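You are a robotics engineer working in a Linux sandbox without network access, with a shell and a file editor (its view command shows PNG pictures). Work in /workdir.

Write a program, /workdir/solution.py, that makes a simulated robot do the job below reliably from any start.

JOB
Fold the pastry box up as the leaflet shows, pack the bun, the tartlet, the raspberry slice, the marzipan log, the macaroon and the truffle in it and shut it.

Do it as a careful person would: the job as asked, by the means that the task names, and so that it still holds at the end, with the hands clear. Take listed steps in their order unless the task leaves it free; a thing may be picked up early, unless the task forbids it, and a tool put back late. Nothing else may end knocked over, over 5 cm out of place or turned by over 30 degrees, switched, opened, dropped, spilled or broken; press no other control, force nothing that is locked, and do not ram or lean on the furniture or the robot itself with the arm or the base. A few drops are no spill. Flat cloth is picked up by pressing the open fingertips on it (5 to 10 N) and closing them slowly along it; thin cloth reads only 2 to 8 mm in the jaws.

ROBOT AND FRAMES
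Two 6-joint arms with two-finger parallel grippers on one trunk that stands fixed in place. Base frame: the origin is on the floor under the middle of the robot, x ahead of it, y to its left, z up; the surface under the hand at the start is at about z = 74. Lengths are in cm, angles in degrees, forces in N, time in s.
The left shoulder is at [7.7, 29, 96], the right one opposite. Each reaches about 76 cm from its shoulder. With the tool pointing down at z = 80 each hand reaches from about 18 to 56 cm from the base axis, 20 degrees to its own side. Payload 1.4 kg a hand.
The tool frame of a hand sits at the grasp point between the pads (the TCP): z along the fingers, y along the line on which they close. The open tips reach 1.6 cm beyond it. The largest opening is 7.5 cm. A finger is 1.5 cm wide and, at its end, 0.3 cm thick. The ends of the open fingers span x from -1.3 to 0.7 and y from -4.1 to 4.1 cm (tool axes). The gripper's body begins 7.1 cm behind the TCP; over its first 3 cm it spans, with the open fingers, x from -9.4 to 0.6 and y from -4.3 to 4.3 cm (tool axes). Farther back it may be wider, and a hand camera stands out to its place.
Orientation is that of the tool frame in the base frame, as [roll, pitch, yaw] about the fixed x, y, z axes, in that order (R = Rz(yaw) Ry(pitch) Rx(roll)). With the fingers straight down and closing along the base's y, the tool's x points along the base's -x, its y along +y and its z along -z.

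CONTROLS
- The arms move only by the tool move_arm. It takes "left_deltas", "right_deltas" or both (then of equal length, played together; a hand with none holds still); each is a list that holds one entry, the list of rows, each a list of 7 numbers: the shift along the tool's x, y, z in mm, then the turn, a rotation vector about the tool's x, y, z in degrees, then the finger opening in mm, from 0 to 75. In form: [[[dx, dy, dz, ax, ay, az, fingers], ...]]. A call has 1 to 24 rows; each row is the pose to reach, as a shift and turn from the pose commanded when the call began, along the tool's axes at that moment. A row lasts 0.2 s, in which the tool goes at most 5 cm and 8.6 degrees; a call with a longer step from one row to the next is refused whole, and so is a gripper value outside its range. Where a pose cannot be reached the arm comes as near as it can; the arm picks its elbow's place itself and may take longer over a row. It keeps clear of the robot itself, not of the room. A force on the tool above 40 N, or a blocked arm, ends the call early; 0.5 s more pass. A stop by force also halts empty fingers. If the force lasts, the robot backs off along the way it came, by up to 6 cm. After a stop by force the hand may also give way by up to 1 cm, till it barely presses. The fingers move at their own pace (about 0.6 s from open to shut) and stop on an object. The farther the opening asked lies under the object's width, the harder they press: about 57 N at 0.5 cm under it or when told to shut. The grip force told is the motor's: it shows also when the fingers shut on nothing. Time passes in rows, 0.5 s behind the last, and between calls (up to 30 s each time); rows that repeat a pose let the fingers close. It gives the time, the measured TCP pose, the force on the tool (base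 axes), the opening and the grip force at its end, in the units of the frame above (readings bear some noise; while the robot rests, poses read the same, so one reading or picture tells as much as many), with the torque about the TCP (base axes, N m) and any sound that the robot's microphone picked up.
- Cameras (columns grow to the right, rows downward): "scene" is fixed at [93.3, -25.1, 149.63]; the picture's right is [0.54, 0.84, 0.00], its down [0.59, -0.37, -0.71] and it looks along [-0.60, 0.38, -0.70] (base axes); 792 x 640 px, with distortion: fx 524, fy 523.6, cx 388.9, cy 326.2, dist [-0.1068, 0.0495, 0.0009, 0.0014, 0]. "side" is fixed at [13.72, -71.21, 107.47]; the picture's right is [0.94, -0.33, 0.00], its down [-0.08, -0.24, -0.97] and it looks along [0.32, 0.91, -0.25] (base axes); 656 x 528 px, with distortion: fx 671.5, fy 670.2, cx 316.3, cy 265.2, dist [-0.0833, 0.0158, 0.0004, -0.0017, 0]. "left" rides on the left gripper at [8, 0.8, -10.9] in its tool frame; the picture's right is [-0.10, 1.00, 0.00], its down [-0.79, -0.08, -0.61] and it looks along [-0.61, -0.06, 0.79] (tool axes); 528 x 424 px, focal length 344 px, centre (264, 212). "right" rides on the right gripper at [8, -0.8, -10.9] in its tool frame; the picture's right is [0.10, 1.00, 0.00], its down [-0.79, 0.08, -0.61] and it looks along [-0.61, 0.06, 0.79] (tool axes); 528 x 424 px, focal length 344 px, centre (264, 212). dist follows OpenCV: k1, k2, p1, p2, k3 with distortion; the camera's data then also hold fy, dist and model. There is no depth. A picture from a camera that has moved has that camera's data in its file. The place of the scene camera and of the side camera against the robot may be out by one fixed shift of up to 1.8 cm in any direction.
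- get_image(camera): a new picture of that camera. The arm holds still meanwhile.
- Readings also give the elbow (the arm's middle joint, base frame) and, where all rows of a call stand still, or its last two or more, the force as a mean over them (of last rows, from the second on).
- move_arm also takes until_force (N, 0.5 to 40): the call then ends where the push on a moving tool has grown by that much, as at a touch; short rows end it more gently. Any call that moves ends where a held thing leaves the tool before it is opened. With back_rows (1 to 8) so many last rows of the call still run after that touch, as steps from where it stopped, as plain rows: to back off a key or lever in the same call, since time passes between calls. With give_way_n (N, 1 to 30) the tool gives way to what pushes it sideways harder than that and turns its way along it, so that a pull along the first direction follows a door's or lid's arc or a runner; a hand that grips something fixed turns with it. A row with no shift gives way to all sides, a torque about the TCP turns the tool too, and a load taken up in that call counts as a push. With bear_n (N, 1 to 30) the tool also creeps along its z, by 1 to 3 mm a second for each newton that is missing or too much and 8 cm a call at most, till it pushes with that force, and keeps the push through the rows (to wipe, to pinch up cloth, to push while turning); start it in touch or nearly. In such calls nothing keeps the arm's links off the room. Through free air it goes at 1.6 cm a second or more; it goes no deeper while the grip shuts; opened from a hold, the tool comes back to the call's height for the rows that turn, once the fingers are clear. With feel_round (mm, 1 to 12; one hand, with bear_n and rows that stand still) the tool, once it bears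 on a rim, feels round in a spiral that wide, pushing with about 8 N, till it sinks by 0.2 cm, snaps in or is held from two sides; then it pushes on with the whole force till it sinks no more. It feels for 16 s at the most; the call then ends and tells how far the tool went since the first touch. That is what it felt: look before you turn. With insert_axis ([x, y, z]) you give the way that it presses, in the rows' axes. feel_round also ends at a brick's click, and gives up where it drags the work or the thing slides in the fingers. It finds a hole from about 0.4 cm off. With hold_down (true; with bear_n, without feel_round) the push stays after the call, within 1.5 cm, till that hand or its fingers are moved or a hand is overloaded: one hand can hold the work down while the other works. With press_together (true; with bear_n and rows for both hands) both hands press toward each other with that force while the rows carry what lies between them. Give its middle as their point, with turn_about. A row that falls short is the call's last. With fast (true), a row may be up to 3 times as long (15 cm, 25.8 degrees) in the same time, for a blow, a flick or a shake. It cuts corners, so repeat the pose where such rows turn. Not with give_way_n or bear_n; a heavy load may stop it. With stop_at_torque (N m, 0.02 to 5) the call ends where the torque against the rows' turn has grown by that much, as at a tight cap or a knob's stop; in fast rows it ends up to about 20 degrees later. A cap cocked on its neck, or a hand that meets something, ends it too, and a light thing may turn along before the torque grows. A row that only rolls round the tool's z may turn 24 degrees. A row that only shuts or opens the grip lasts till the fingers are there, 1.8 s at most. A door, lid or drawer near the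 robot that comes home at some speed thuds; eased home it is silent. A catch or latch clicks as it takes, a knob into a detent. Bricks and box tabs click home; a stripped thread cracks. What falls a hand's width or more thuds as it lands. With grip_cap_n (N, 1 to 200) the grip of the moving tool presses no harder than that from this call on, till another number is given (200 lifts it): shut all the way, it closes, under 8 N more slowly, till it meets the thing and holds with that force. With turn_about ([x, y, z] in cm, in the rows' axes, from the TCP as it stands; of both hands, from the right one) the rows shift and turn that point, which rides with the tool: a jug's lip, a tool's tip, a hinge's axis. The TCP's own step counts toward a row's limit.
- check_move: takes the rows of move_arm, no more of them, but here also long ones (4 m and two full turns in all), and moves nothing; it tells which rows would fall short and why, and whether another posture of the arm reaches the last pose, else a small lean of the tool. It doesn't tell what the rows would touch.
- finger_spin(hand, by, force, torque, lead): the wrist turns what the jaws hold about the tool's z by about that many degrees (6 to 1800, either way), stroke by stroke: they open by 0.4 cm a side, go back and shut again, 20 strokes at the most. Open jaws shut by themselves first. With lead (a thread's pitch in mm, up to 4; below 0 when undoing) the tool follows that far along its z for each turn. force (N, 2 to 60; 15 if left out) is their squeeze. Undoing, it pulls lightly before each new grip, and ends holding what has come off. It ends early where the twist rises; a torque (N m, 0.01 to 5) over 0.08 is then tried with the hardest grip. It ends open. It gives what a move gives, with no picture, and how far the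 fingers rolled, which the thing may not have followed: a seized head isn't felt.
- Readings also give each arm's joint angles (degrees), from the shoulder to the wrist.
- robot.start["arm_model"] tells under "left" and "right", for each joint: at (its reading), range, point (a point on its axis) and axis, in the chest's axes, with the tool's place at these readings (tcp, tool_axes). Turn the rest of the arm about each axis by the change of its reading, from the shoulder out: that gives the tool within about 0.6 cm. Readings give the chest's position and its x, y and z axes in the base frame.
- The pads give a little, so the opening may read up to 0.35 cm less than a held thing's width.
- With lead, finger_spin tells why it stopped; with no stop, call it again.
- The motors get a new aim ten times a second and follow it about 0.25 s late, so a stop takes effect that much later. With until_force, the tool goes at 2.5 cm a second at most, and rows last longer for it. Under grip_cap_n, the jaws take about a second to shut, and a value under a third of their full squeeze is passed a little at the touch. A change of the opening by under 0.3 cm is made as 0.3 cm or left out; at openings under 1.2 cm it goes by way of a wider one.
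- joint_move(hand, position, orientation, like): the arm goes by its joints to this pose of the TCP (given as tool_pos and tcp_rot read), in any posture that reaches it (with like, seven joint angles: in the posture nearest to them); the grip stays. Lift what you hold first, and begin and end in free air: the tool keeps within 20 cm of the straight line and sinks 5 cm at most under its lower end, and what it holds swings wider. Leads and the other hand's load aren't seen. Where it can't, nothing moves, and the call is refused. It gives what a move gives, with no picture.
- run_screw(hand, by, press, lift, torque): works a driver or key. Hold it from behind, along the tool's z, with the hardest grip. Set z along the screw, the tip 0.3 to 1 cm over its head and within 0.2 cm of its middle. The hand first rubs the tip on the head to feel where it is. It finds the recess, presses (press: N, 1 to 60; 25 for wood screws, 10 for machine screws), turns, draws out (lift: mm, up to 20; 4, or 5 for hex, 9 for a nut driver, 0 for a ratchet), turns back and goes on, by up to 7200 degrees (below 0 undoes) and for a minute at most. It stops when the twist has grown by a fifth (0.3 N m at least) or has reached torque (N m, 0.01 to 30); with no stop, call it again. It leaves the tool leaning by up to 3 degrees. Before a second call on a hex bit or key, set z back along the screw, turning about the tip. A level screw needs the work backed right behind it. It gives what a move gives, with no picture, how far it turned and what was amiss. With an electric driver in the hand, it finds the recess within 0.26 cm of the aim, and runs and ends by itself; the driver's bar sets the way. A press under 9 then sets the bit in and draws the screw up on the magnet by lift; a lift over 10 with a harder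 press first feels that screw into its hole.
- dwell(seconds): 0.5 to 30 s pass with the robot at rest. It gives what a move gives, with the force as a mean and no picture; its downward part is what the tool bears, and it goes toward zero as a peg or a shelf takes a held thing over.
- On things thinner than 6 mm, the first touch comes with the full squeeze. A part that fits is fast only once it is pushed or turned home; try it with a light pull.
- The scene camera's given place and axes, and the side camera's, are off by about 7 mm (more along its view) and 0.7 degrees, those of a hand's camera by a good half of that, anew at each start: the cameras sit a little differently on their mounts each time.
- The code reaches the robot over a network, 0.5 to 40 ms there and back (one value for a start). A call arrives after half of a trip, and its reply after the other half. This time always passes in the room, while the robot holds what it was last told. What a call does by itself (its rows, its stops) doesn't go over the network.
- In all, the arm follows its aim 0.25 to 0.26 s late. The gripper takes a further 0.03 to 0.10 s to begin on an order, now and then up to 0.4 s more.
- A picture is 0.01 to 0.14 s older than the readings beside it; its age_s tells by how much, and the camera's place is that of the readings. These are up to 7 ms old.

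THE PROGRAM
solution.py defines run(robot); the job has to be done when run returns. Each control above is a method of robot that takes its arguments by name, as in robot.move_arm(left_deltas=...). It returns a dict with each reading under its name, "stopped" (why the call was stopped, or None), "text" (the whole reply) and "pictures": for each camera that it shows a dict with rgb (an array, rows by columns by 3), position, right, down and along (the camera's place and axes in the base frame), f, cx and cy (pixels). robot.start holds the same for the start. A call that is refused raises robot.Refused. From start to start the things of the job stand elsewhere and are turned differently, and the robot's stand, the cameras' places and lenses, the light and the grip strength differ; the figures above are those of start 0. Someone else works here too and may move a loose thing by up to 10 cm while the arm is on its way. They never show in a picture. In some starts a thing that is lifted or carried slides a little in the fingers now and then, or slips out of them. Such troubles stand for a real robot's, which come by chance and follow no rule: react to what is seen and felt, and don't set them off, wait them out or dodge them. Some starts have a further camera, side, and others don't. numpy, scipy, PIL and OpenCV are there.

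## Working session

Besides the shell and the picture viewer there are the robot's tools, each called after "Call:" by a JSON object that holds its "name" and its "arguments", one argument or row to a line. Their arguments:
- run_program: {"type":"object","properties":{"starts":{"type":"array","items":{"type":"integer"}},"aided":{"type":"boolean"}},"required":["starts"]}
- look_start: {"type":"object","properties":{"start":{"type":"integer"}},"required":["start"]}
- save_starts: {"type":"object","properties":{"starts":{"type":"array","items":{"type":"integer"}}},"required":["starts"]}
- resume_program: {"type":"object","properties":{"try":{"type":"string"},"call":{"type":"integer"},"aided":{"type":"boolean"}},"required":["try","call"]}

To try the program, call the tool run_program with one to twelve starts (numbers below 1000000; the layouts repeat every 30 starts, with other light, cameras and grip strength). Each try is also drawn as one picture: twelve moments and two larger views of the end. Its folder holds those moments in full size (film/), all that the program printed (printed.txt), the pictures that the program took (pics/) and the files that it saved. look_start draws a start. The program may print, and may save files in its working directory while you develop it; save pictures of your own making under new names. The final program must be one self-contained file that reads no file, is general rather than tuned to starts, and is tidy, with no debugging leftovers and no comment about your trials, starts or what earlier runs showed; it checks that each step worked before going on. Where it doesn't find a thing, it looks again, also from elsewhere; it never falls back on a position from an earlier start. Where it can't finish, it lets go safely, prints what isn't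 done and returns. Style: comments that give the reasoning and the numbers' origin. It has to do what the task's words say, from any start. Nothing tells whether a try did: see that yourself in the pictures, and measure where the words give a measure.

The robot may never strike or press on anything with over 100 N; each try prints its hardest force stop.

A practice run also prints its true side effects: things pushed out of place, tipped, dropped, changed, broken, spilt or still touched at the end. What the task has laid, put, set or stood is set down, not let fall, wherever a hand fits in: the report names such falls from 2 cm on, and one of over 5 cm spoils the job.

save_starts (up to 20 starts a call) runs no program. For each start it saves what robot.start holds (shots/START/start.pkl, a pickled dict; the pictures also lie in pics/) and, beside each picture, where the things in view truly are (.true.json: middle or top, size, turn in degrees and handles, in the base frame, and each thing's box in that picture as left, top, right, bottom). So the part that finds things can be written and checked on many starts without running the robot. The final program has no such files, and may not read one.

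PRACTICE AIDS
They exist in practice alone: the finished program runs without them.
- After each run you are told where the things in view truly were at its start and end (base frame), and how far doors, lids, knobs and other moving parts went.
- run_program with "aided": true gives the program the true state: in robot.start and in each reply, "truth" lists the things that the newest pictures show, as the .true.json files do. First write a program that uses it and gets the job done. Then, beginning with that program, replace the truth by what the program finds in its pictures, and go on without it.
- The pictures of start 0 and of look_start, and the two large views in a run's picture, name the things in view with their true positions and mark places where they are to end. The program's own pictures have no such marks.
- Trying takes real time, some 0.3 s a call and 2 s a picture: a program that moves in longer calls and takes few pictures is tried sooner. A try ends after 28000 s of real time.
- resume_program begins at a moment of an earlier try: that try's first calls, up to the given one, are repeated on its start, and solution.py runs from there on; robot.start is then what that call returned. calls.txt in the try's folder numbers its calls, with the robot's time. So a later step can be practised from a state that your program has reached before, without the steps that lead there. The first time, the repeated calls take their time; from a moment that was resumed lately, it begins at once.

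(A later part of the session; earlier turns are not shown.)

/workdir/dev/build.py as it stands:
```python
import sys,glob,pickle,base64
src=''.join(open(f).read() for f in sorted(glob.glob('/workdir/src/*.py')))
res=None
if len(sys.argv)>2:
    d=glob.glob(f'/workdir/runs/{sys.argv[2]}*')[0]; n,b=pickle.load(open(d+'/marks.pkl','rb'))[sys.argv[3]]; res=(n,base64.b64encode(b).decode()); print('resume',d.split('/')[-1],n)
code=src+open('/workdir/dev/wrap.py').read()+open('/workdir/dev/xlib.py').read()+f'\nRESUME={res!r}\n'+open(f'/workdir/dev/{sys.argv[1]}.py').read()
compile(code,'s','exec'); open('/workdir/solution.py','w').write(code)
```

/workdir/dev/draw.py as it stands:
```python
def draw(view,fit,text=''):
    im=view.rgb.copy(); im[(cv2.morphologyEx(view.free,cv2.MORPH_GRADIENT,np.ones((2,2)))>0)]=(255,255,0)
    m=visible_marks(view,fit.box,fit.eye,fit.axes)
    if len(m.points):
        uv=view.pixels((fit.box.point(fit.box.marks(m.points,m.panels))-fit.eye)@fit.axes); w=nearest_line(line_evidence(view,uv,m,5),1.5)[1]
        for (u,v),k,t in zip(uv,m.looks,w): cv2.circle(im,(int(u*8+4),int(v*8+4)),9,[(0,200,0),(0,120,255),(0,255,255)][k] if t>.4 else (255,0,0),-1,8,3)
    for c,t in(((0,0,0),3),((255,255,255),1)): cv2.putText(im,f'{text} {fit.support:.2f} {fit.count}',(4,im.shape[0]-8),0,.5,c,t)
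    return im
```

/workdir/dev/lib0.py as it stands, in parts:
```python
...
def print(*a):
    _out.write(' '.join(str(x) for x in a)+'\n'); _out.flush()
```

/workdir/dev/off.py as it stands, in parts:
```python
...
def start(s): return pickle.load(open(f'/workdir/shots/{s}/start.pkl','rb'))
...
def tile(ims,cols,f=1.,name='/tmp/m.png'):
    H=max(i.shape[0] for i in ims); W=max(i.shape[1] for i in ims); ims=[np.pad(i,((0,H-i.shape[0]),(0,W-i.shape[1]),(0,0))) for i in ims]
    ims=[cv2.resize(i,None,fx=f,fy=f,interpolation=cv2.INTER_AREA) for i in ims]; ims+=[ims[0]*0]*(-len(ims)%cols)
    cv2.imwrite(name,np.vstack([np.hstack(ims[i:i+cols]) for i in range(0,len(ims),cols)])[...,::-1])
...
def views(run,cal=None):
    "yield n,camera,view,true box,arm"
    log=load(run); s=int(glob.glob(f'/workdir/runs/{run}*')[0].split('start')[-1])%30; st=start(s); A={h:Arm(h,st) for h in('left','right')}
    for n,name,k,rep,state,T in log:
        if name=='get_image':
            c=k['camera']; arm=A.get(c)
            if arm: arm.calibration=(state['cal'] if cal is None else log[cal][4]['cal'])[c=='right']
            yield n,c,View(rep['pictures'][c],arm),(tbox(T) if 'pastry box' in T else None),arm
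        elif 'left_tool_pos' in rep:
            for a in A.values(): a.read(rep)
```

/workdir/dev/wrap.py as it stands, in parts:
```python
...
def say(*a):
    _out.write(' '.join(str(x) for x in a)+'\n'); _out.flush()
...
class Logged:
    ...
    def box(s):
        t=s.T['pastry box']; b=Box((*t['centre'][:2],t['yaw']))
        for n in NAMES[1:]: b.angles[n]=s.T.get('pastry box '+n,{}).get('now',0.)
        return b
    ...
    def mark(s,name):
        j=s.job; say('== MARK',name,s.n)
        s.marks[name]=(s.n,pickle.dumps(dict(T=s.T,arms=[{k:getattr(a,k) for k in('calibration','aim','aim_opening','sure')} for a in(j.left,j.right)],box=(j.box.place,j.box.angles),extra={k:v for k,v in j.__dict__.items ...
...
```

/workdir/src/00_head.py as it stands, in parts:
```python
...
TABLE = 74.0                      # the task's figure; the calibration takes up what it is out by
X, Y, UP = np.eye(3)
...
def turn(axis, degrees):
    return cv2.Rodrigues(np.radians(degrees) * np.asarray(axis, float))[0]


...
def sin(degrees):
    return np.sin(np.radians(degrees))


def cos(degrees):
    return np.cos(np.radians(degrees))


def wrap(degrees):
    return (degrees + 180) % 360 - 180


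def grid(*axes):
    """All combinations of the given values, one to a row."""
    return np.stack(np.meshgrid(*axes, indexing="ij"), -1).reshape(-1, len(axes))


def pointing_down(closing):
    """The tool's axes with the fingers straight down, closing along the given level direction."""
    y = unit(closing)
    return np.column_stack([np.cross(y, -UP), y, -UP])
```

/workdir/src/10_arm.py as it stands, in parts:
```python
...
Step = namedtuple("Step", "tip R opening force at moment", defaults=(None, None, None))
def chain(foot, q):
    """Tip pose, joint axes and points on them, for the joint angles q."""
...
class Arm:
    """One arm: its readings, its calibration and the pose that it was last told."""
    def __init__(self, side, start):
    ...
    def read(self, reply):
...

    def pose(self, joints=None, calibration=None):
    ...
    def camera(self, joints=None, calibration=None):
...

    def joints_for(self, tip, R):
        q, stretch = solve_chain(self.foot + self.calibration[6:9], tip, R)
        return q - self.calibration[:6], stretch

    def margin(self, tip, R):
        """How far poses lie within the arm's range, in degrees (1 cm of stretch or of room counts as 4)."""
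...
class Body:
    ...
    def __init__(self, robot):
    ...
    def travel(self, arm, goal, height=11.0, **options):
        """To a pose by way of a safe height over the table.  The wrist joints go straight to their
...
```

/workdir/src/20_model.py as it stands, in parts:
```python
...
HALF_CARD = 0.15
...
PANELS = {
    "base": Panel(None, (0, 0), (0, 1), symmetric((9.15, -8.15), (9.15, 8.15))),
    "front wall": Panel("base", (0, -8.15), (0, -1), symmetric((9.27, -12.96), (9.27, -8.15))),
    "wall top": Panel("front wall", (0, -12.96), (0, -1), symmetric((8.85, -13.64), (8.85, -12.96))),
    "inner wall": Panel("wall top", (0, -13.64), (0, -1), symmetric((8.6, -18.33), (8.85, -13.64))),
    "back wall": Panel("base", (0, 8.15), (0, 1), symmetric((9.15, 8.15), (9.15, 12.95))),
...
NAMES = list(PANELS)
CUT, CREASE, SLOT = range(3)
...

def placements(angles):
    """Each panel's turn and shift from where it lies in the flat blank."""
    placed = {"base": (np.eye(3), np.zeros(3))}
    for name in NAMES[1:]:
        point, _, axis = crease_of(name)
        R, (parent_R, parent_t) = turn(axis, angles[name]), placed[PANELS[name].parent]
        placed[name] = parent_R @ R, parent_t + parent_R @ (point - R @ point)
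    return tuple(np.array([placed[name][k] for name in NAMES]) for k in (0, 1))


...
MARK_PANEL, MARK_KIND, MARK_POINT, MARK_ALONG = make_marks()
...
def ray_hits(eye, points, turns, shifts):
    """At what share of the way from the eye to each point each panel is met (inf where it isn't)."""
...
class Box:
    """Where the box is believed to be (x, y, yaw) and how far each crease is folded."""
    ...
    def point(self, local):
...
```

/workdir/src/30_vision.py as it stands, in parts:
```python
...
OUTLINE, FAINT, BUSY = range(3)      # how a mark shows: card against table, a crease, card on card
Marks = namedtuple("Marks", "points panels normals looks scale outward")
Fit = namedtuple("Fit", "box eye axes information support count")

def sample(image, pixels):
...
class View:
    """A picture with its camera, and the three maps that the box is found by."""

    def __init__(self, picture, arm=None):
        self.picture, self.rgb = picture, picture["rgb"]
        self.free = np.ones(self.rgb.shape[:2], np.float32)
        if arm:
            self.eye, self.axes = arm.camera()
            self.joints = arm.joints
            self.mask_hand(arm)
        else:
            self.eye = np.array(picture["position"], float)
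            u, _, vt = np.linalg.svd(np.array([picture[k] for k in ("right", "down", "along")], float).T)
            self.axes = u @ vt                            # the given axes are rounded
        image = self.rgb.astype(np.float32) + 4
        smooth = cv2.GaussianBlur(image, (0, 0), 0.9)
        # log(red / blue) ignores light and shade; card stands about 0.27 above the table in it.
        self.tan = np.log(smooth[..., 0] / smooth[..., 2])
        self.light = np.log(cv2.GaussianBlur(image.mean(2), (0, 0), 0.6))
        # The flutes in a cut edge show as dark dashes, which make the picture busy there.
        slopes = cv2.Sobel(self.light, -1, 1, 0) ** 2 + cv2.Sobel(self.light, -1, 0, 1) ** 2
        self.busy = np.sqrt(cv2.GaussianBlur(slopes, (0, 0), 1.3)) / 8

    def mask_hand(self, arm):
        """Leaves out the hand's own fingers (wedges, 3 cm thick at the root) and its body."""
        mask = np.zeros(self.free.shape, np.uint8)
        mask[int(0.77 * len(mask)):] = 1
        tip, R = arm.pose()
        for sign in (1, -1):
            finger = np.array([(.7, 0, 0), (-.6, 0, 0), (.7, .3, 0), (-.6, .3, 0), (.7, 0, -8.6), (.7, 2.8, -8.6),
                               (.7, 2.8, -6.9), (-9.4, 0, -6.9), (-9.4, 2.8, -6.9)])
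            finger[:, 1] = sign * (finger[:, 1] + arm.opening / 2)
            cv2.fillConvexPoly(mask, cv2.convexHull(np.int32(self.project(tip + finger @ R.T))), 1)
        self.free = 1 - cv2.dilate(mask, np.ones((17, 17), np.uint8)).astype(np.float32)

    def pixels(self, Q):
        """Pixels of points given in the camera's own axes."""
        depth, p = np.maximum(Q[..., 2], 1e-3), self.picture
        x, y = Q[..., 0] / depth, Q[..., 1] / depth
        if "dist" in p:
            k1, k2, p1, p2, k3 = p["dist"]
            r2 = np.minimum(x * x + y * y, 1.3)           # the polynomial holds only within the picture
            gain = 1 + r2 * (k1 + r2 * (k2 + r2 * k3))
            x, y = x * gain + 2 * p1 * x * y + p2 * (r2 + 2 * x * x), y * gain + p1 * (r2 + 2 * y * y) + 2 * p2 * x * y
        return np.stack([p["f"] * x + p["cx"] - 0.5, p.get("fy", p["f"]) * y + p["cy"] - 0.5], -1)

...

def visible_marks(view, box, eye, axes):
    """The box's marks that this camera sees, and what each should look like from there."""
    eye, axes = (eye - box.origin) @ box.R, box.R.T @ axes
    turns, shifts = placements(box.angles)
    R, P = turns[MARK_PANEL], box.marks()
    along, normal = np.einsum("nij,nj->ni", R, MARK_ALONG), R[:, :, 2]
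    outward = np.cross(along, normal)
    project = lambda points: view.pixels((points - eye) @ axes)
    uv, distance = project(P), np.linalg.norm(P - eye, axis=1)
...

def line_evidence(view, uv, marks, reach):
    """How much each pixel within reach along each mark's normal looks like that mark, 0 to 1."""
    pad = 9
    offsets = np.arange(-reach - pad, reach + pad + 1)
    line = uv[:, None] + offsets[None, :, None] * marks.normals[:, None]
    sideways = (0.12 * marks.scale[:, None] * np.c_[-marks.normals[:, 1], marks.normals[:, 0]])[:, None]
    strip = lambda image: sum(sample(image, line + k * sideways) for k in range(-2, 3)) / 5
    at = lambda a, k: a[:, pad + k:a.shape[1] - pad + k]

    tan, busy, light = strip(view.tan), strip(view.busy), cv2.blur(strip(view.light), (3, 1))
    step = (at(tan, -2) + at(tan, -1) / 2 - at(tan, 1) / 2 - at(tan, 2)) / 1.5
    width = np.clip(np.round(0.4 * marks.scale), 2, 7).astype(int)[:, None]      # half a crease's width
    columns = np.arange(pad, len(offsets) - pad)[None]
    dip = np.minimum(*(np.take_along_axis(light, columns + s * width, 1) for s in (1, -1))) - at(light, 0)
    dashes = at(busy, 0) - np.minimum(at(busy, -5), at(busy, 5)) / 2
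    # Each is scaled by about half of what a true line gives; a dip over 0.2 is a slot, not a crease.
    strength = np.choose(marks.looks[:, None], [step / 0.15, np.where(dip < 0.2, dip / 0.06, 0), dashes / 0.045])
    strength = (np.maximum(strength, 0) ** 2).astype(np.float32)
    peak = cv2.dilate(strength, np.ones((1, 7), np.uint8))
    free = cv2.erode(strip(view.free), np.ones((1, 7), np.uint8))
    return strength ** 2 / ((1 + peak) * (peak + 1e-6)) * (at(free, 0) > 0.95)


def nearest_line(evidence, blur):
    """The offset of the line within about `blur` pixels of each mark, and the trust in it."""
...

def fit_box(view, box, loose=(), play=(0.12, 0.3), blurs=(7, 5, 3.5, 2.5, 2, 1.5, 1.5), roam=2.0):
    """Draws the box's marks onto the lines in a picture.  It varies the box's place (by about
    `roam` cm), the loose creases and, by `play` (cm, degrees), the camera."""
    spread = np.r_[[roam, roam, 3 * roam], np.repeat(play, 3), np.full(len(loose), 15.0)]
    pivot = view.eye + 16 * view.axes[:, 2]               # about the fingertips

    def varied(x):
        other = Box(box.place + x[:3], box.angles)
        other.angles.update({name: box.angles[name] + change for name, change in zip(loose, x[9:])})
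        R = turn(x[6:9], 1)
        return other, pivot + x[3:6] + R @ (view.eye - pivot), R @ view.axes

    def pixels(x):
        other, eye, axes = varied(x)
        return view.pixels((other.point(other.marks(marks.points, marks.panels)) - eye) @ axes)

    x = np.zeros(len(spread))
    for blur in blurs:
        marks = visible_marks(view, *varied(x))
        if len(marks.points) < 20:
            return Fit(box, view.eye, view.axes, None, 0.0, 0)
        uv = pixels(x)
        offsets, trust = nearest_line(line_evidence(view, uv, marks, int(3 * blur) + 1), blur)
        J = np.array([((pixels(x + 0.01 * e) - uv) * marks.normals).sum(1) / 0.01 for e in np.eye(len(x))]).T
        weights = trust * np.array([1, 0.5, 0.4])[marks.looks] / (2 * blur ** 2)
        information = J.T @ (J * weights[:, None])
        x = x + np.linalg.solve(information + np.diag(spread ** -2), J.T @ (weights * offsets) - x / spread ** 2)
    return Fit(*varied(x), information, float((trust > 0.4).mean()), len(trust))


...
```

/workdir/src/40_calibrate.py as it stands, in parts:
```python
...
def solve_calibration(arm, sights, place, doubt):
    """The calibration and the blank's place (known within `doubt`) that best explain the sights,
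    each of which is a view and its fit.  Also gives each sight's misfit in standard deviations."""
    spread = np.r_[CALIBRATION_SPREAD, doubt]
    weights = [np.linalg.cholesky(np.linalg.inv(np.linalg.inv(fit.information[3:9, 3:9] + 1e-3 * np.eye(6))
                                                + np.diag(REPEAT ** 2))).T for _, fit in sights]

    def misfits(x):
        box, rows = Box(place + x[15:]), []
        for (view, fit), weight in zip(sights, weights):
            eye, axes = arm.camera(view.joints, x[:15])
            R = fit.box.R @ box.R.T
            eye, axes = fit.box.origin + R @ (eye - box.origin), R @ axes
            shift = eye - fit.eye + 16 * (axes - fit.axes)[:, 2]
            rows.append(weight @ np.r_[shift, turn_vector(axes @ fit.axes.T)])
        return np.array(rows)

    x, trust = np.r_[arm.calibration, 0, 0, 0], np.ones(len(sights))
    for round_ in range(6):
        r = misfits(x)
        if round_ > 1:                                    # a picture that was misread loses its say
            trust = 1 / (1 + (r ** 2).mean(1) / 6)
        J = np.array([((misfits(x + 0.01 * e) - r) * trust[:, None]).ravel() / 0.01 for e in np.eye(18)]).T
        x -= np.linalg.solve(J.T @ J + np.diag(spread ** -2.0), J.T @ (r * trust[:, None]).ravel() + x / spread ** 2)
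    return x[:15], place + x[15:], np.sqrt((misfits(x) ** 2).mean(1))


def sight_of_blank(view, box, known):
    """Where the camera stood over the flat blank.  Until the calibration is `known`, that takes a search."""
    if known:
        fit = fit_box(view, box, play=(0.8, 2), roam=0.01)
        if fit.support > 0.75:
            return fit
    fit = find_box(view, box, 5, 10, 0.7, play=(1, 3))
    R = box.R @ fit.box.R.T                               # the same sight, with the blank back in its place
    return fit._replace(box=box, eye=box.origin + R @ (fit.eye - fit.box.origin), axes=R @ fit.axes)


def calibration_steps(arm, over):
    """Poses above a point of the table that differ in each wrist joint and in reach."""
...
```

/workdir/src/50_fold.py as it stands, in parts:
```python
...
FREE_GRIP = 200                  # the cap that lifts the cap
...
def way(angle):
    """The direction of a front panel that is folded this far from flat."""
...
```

```bash
cd /workdir; python - <<'E'
s=open('src/30_vision.py').read()
a=s.index("def fit_box(")
s=s[:a]+'''def fit_box(views, box, loose=(), unknown=(), play=(0.12, 0.3), blurs=(7, 5, 3.5, 2.5, 2, 1.5, 1.5), roam=2.0):
    """Draws the box's marks onto the lines in the pictures.  It varies the box's place (by about
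    `roam` cm), the loose creases and, by `play` (cm, degrees), each camera.  What hangs on an unknown
    crease is left out."""
    own = 3 + len(loose)
    spread = np.r_[[roam, roam, 3 * roam], np.full(len(loose), 15.0), np.tile(np.repeat(play, 3), len(views))]
    left_out = [NAMES.index(name) for name in carried_by(unknown)]

    def varied(x, k):
        other = Box(box.place + x[:3], box.angles)
        other.angles.update({name: box.angles[name] + change for name, change in zip(loose, x[3:])})
        view, (shift, tilt) = views[k], x[own + 6 * k:][:6].reshape(2, 3)
        pivot, R = view.eye + 16 * view.axes[:, 2], turn(tilt, 1)             # about the fingertips
        return other, pivot + shift + R @ (view.eye - pivot), R @ view.axes

    def pixels(x, k, marks):
        other, eye, axes = varied(x, k)
        return views[k].pixels((other.point(other.marks(marks.points, marks.panels)) - eye) @ axes)

    x = np.zeros(len(spread))
    for blur in blurs:
        information, pull, found = np.zeros((len(x), len(x))), np.zeros(len(x)), np.zeros((len(NAMES), 2))
        for k, view in enumerate(views):
            marks = visible_marks(view, *varied(x, k), left_out)
            if not len(marks.points):
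                continue
            uv, J = pixels(x, k, marks), np.zeros((len(marks.points), len(x)))
            offsets, trust = nearest_line(line_evidence(view, uv, marks, int(3 * blur) + 1), blur)
            for i in (*range(own), *range(own + 6 * k, own + 6 * k + 6)):
                J[:, i] = ((pixels(x + 0.01 * np.eye(len(x))[i], k, marks) - uv) * marks.normals).sum(1) / 0.01
            weights = trust * np.array([1, 0.5, 0.4])[marks.looks] / (2 * blur ** 2)
            information, pull = information + J.T @ (J * weights[:, None]), pull + J.T @ (weights * offsets)
            np.add.at(found, marks.panels, np.c_[trust > 0.4, np.ones(len(trust))])
        x = x + np.linalg.solve(information + np.diag(spread ** -2), pull - x / spread ** 2)
    doubt = np.sqrt(np.diag(np.linalg.inv(information + np.diag(spread ** -2))))[:own]
    hit, count = found.sum(0)
    return Fit(*varied(x, 0), information[own:own + 6, own:own + 6], doubt, found, hit / max(count, 20), count)


def score_box(views, box, names, blur):
    """Marks of these panels that find their line count for a guess, and those that don't against it."""
    score = 0.0
    for view in views:
        marks = visible_marks(view, box, view.eye, view.axes, [k for k, name in enumerate(NAMES) if name not in names])
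        if len(marks.points):
            uv = view.project(box.point(box.marks(marks.points, marks.panels)))
            trust = nearest_line(line_evidence(view, uv, marks, int(3 * blur)), blur)[1]
            score += ((trust - 0.35) * np.array([1, 0.4, 0.7])[marks.looks]).sum()
    return score


def search_box(view, box, span, swing, pitch, keep=3, unknown=()):
    """The likeliest places within span (cm) and swing (degrees), on a grid of that pitch: those where
    card colour lies inside the box's outline and table colour outside it."""
    eye = (view.eye - box.origin) @ box.R if swing < 90 else 100 * UP
    P, beside, alone = outline_of(box, eye)
    chosen = alone & (MARK_KIND == CUT) & ~np.isin(MARK_PANEL, [NAMES.index(name) for name in carried_by(unknown)])
    chosen = np.flatnonzero(chosen)[::max(1, int(1.5 * pitch))]
    P, out = P[chosen], beside[chosen] * 0.9 * pitch
    shifts = grid(*[np.arange(-span, span + 0.01, pitch)] * 2, [0.0]).astype(np.float32)
    yaws, scores = box.place[2] + np.arange(-swing, swing + 0.01, 3 * pitch), []
    for yaw in yaws:
        inner, outer = (view.project((box.origin + (P + s * out) @ turn(UP, yaw).T).astype(np.float32) + shifts[:, None])
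                        for s in (-1, 1))
        step = sample(view.tan, inner) - sample(view.tan, outer)
        shade = sample(view.light, inner) - sample(view.light, outer)
        like = np.exp(-((step - 0.28) / 0.14) ** 2) * (shade > -0.9) * (shade < 0.25)
        scores.append(((like - 0.25) * sample(view.free, inner) * sample(view.free, outer)).sum(1))
    scores, places = np.array(scores), []
    for _ in range(keep):
        i, k = np.unravel_index(scores.argmax(), scores.shape)
        places.append([*(box.place[:2] + shifts[k, :2]), yaws[i]])
        scores[np.ix_(abs(wrap(yaws - yaws[i])) < 8 * pitch, abs(shifts - shifts[k]).max(1) < 2.5 * pitch)] = -np.inf
    return places


def merit(fit):
    return fit.count * (fit.support - 0.45)


def find_box(views, box, span, swing, pitch, unknown=(), **options):
    """The best fit from the likeliest places in each picture."""
    places = [place for view in views for place in search_box(view, box, span, swing, pitch, 4 - min(len(views), 2), unknown)]
    return max((fit_box(views, Box(place, box.angles), unknown=unknown, **options) for place in places), key=merit)


def scan_crease(views, box, name, angles):
    """The box with that crease at the angle, of these, that the pictures bear out best."""
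    guesses = [Box(box.place, {**box.angles, name: angle}) for angle in angles]
    return max(guesses, key=lambda guess: score_box(views, guess, carried_by([name]), 2.5))


'''
s=s.replace('''Marks = namedtuple("Marks", "points panels normals looks scale outward")
Fit = namedtuple("Fit", "box eye axes information support count")''','''Marks = namedtuple("Marks", "points panels normals looks scale")
# A fit holds the first camera with what is known of its pose, the standard errors of the place and
# the loose creases, the marks found and sought on each panel, and the share found of all sought.
Fit = namedtuple("Fit", "box eye axes information doubt found support count")''')
old=s[s.index("def visible_marks("):s.index("def line_evidence(")]
new='''def outline_of(box, eye):
    """The marks, the way off each across the line of sight, and whether a ray passing just there meets
    no panel, which makes the mark part of the outline (all in the box's frame)."""
    turns, shifts = placements(box.angles)
    P, along = box.marks(), np.einsum("nij,nj->ni", turns[MARK_PANEL], MARK_ALONG)
    beside = np.cross(along, P - eye)
    beside *= (np.sign((beside * np.cross(along, turns[MARK_PANEL, :, 2])).sum(1)) / np.linalg.norm(beside, axis=1))[:, None]
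    return P, beside, np.isinf(ray_hits(eye, P + 0.6 * beside, turns, shifts).min(0))


def visible_marks(view, box, eye, axes, left_out=()):
    """The box's marks that this camera sees, and what each should look like from there."""
    eye, axes = (eye - box.origin) @ box.R, box.R.T @ axes
    turns, shifts = placements(box.angles)
    P, _, alone = outline_of(box, eye)
    along, normal = np.einsum("nij,nj->ni", turns[MARK_PANEL], MARK_ALONG), turns[MARK_PANEL, :, 2]
    project = lambda points: view.pixels((points - eye) @ axes)
    uv, distance = project(P), np.linalg.norm(P - eye, axis=1)
    scale = view.picture["f"] / distance                                   # pixels to the cm
    run = project(P + 0.1 * along) - uv
    length = np.linalg.norm(run, axis=1) + 1e-9
    normals = np.c_[run[:, 1], -run[:, 0]] / length[:, None]
    across = ((project(P + 0.1 * np.cross(along, normal)) - uv) * normals).sum(1)
    normals *= np.where(across < 0, -1, 1)[:, None]
    facing = np.sign(((eye - P) * normal).sum(1))

    hits = ray_hits(eye, P + normal * (facing * HALF_CARD)[:, None], turns, shifts)
    hits[MARK_PANEL, np.arange(len(P))] = np.inf
    seen = (hits.min(0) > 1 - 0.45 / distance) & (length > 0.03 * scale) & (sample(view.free, uv[None])[0] > 0.9)
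    flat = np.array([abs(box.angles[name]) < 12 for name in NAMES])[MARK_PANEL]
    seen &= (MARK_KIND != CREASE) | (flat & (facing > 0) & (abs(across) > 0.04 * scale))
    seen &= ~np.isin(MARK_PANEL, left_out)

    looks = np.where(MARK_KIND == CUT, np.where(alone, OUTLINE, BUSY), np.where(MARK_KIND == CREASE, FAINT, BUSY))
    outer_face = np.sign(((project(P + 0.1 * normal) - uv) * normals).sum(1))
    lift = HALF_CARD * np.where(looks == OUTLINE, outer_face, np.where(MARK_KIND == CUT, 0, facing))
    return Marks(*(a[seen] for a in (MARK_POINT + np.outer(lift, UP), MARK_PANEL, normals, looks, scale)))


'''
s=s.replace(old,new)
open('src/30_vision.py','w').write(s)
s=open('src/20_model.py').read()
s=s.replace('''def placements(angles):''','''def carried_by(names):
    """These panels and all that hang on them."""
    carried = set(names)
    for name in NAMES:
        if PANELS[name].parent in carried:
            carried.add(name)
    return carried


def placements(angles):''')
open('src/20_model.py','w').write(s)
s=open('src/40_calibrate.py').read()
s=s.replace("fit.information[3:9, 3:9]","fit.information").replace("fit_box(view, box","fit_box([view], box").replace("find_box(view, box","find_box([view], box")
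open('src/40_calibrate.py','w').write(s)
E
cat > dev/t4.py <<'E'
exec(open('/workdir/dev/off.py').read())
ims=[]
for run in sys.argv[1:]:
    for n,c,v,b,arm in views(run):
        if c=='scene' or b is None or max(b.angles.values())<5: continue
        t=time.time(); f=fit_box([v],b); ims.append(draw(v,f,f'{run}:{n} {f.box.place-b.place}'))
print(len(ims),time.time()-t)
tile(ims[:12],4,.85)
E
python dev/t4.py 029 040 043 046 048
```

```text
30 0.11208033561706543
```

View /tmp/m.png

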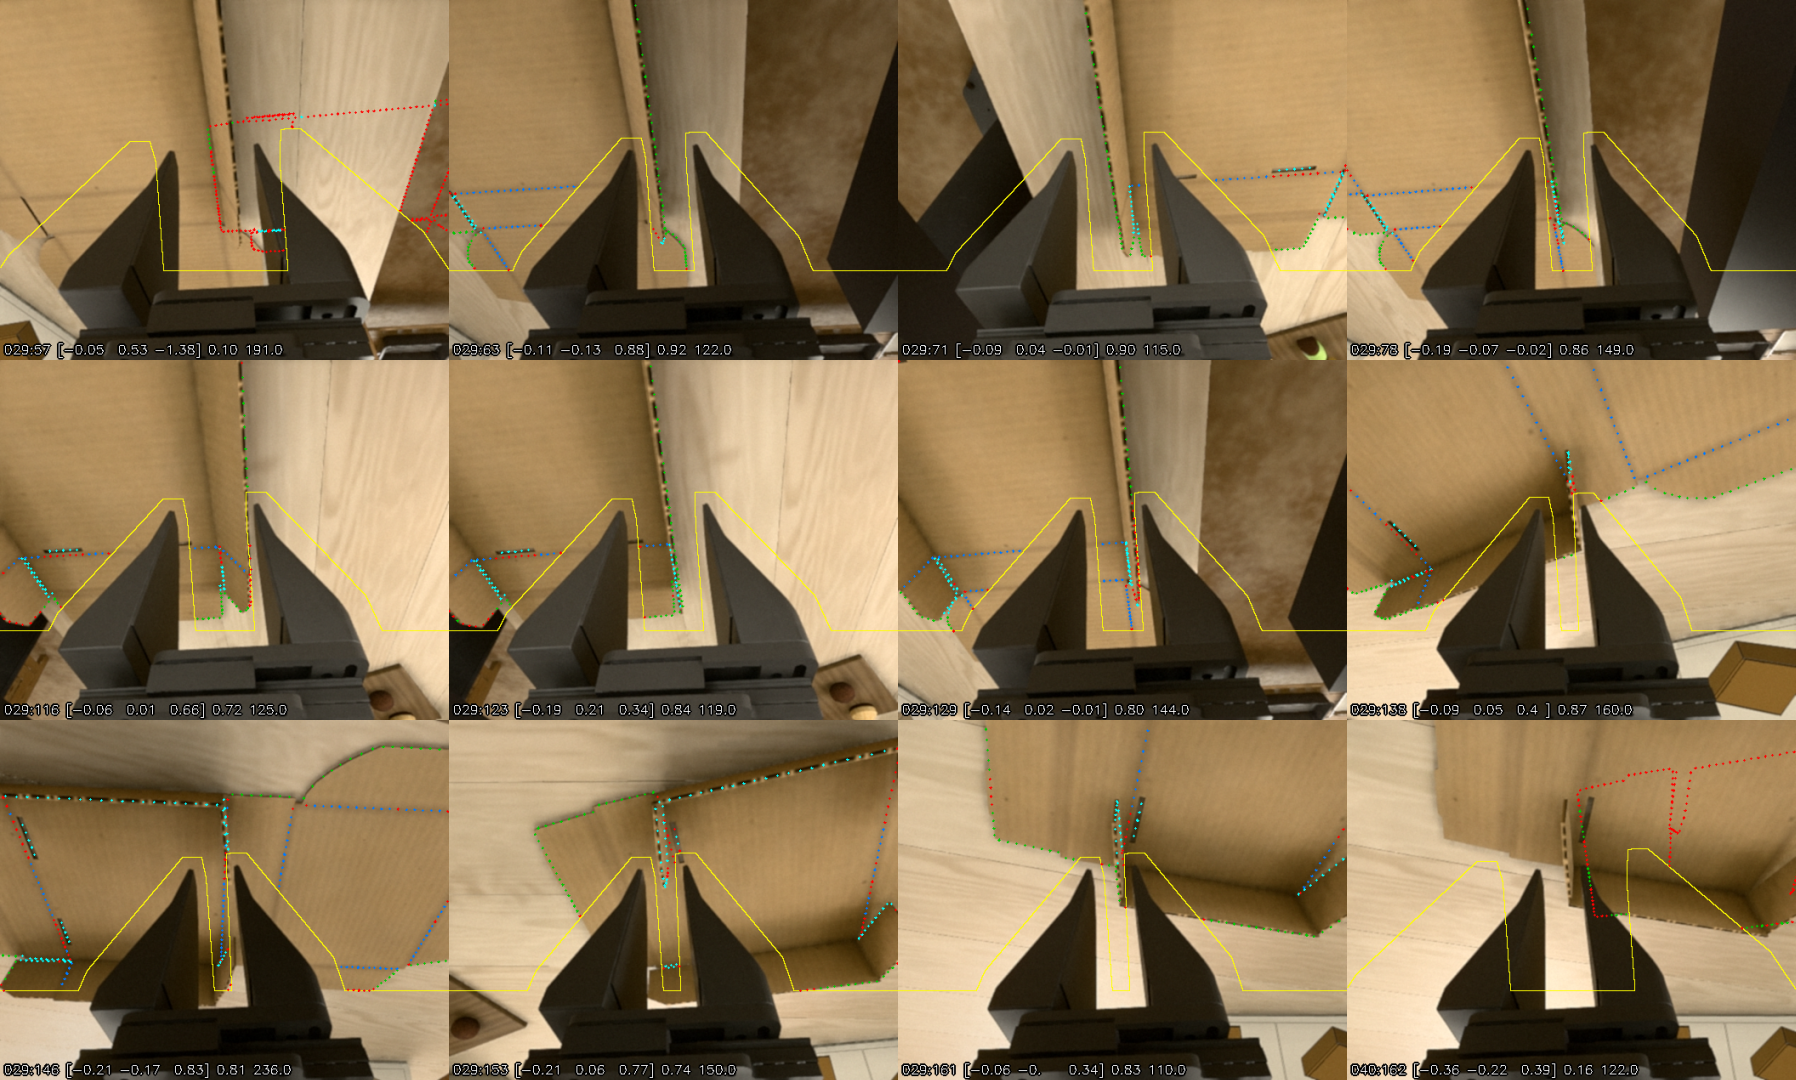

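```bash
cd /workdir; python - <<'E'
s=open('src/30_vision.py').read()
old=s[s.index("    def __init__(self, picture, arm=None):"):s.index("        image = self.rgb.astype")]
new='''    def __init__(self, picture, arm=None, others=(), mount=None):
        """`arm` carries the camera, `others` may be in its way, and `mount` is a fixed camera's true pose."""
        self.picture, self.rgb = picture, picture["rgb"]
        if arm:
            (self.eye, self.axes), self.joints = arm.camera(), arm.joints
        else:
            u, _, vt = np.linalg.svd(np.array([picture[k] for k in ("right", "down", "along")], float).T)
            self.eye, self.axes = mount or (np.array(picture["position"], float), u @ vt)    # the given axes are rounded
        self.free = self.clear_of_arms(arm, others)
'''
s=s.replace(old,new)
old=s[s.index("    def mask_hand(self, arm):"):s.index("    def pixels(self, Q):")]
new='''    def clear_of_arms(self, rider, others):
        """1 where no arm is in the way.  A hand's body fills the last quarter of its own picture."""
        mask = np.zeros(self.rgb.shape[:2], np.uint8)
        parts = [part for arm in others for part in arm.parts()]
        if rider:
            mask[int(0.77 * len(mask)):] = 1
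            parts += rider.parts()[:2]
        for part in parts:
            part = part[(part - self.eye) @ self.axes[:, 2] > 2]
            if len(part) > 2:
                cv2.fillConvexPoly(mask, cv2.convexHull(np.int32(self.project(part))), 1)
        return 1 - cv2.dilate(mask, np.ones((17, 17), np.uint8)).astype(np.float32)

'''
s=s.replace(old,new)
open('src/30_vision.py','w').write(s)
s=open('src/10_arm.py').read()
s=s.replace('''    def joints_for(self, tip, R):''','''    def parts(self):
        """Corners of convex bodies that cover the arm: two fingers (wedges), the hand, the links."""
        tip, R, _, joints = chain(self.foot + self.calibration[6:9], self.joints + self.calibration[:6])
        finger = np.array([(.7, 0, 0), (-.6, 0, 0), (.7, .3, 0), (-.6, .3, 0), (.7, 0, -8.6), (.7, 2.8, -8.6),
                           (.7, 2.8, -6.9), (-9.4, 0, -6.9), (-9.4, 2.8, -6.9)]) + self.opening / 2 * Y
        hand = [finger, finger * [1, -1, 1], grid((-9.4, 1), (-5, 5), (-18, -8.6)), grid((0, 10), (-3, 3), (-16, -10))]
        link = grid(*[(-3.5, 3.5)] * 3)
        return [tip + part @ R.T for part in hand] + [np.r_[a + link, b + link] for a, b in zip(joints[1:4], joints[2:5])]

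    def joints_for(self, tip, R):''')
open('src/10_arm.py','w').write(s)
s=open('dev/off.py').read()
s=s.replace("""            yield n,c,View(rep['pictures'][c],arm),""","""            if n==log[0][0]: continue
            yield n,c,View(rep['pictures'][c],arm,[a for a in A.values() if a is not arm]),""")
open('dev/off.py','w').write(s)
E
cat > dev/t5.py <<'E'
exec(open('/workdir/dev/off.py').read())
XS,YS=np.arange(85,8,-.5),np.arange(72,-25,-.5)
C=grid(XS,YS,[TABLE]); shape=(len(XS),len(YS)); ims=[]
for run in sys.argv[1:]:
    V=[(c,v,b) for n,c,v,b,arm in views(run,cal=-1) if c=='left' and b is not None and max(b.angles.values())<5]
    st=start(int(glob.glob(f'runs/{run}*')[0].split('start')[-1])%30); box=V[0][2]
    V.append(('scene',View(st['pictures']['scene'],None,[Arm(h,st) for h in('left','right')]),box))
    loc=(C-box.origin)@box.R; on=np.isfinite(ray_hits(1e4*UP,loc,*placements(box.angles)).min(0)).reshape(shape)
    d=distance_transform_edt(~on).ravel()*.5; ring=(d>1.5)&(d<5)
    for c,v,b in V:
        uv=v.project(C)[None]; ok=(sample(v.free,uv[0].reshape(*shape,2)).ravel()>.9)&((C-v.eye)@v.axes[:,2]>5)
        tan,light=(sample(cv2.blur(m,(5,5)),uv[0].reshape(*shape,2)).ravel() for m in(v.tan,v.light))
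        r=ring&ok; t0,l0=np.median(tan[r]),np.median(light[r]); print(run,c,r.sum(),'%.3f %.2f card %.3f %.2f'%(t0,l0,np.median(tan[on.ravel()&ok]),np.median(light[on.ravel()&ok])))
        im=np.clip(np.c_[128+(tan-t0)*500,128+(light-l0)*150,128-(tan-t0)*500],0,255)*ok[:,None]
        ims.append(im.reshape(*shape,3).astype(np.uint8))
tile(ims,10,1)
E
python dev/t5.py 029 020_start25 020_start26
```

```text
Traceback (most recent call last):
  File "/workdir/dev/t5.py", line 6, in <module>
    st=start(int(glob.glob(f'runs/{run}*')[0].split('start')[-1])%30); box=V[0][2]
                                                                           ~^^^
IndexError: list index out of range
```

View /tmp/m.png

```text
The path /tmp/m.png does not exist. Please provide a valid path.
```

```bash
cd /workdir; cat > src/70_job.py <<'E'
# ----------------------------------------------------------------------------------------- the job

def sighting(arm, target, azimuth, lean, distance):
    """The pose whose camera looks that way at the target, and has it in the clear upper part of its
    picture (26 degrees off the fingers)."""
    side = turn(UP, azimuth) @ Y
    R = turn(side, -lean) @ pointing_down(side)
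    return Step(target - R @ (distance * np.array([-sin(26), 0, cos(26)]) + arm.camera_place), R, 0)


def bearing(arm, point):
    return np.degrees(np.arctan2(point[1] - arm.foot[1], point[0] - arm.foot[0]))


class Job(Body):
    KEEP = ("mount", "ground")

    def __init__(self, robot):
        super().__init__(robot)
        self.box = self.mount = self.ground = None

    def view(self, arm=None):
        """A new picture from that hand's camera, or else from the scene camera."""
        camera = arm.side if arm else "scene"
        picture = self.robot.get_image(camera=camera)["pictures"][camera]
        return View(picture, arm, [a for a in (self.left, self.right) if a is not arm], self.mount)

    def park(self, arm):
        """Up and off to the arm's own side, out of the other's way."""
        out = turn(UP, 35 if arm is self.left else -35) @ X
        self.travel(arm, Step(arm.foot + 24 * out, pointing_down(np.cross(UP, out)), 0), grip_cap_n=FREE_GRIP)

    def find_blank(self):
        fit = find_box([self.view()], Box((40, 15, 0)), 30, 180, 1.5, play=(0.01, 0.01))
        self.box = fit.box
        return fit

    def calibrate(self, arm, over):
        sights = []
        for step in calibration_steps(arm, over):
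            self.travel(arm, step)
            view = self.view(arm)
            fit = sight_of_blank(view, self.box, len(sights) > 2)
            if fit.support > 0.7:
                sights.append((view, fit))
                arm.calibration, place, misfit = solve_calibration(arm, sights, self.box.place, [1.5, 1.5, 1.5])
        self.box.place = place
        return sights, misfit
E
cat > dev/x5.py <<'E'
def main(job):
    L,R,r=job.left,job.right,job.robot; r.verbose=False
    job.park(R); f=job.find_blank(); say('scene',f.support,f.count,job.box.place,r.box().place if 'pastry box' in r.T else None)
    s,m=job.calibrate(L,np.array([np.clip(job.box.place[0],31,45),job.box.place[1],TABLE])); say('cal',L.calibration,m,job.box.place,r.box().place)
    for x,y,lean in ((52,50,0),(56,28,10),(54,6,10),(36,0,0),(22,18,-12),(24,48,-12)):
        t=np.array([x,y,TABLE]); 
        c=[sighting(L,t,bearing(L,t)+a,lean,38) for a in (0,40,-40,80,-80,110,-110)]; st=next((s for s in c if L.margin(s.tip,s.R)>3),None)
        if st is None: say('none',x,y); continue
        say(x,y,st.tip,[round(float(L.margin(s.tip,s.R))) for s in c])
        job.travel(L,st); job.view(L)
    job.park(L); job.view(); r.mark('map')
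E
cat >> src/30_vision.py <<'E'
E
python dev/build.py x5; tail -5 src/50_fold.py | cat -A | tail -2 | cut -c1-60; printf '\n\n' >> src/50_fold.py; python dev/build.py x5
```

```text
    act(job, right, [pose(-9.5, 1.9, 0, 6)] * 3 + [pose(-9.5
    act(job, left, [hold_step(2), hold_step(10)._replace(tip
```

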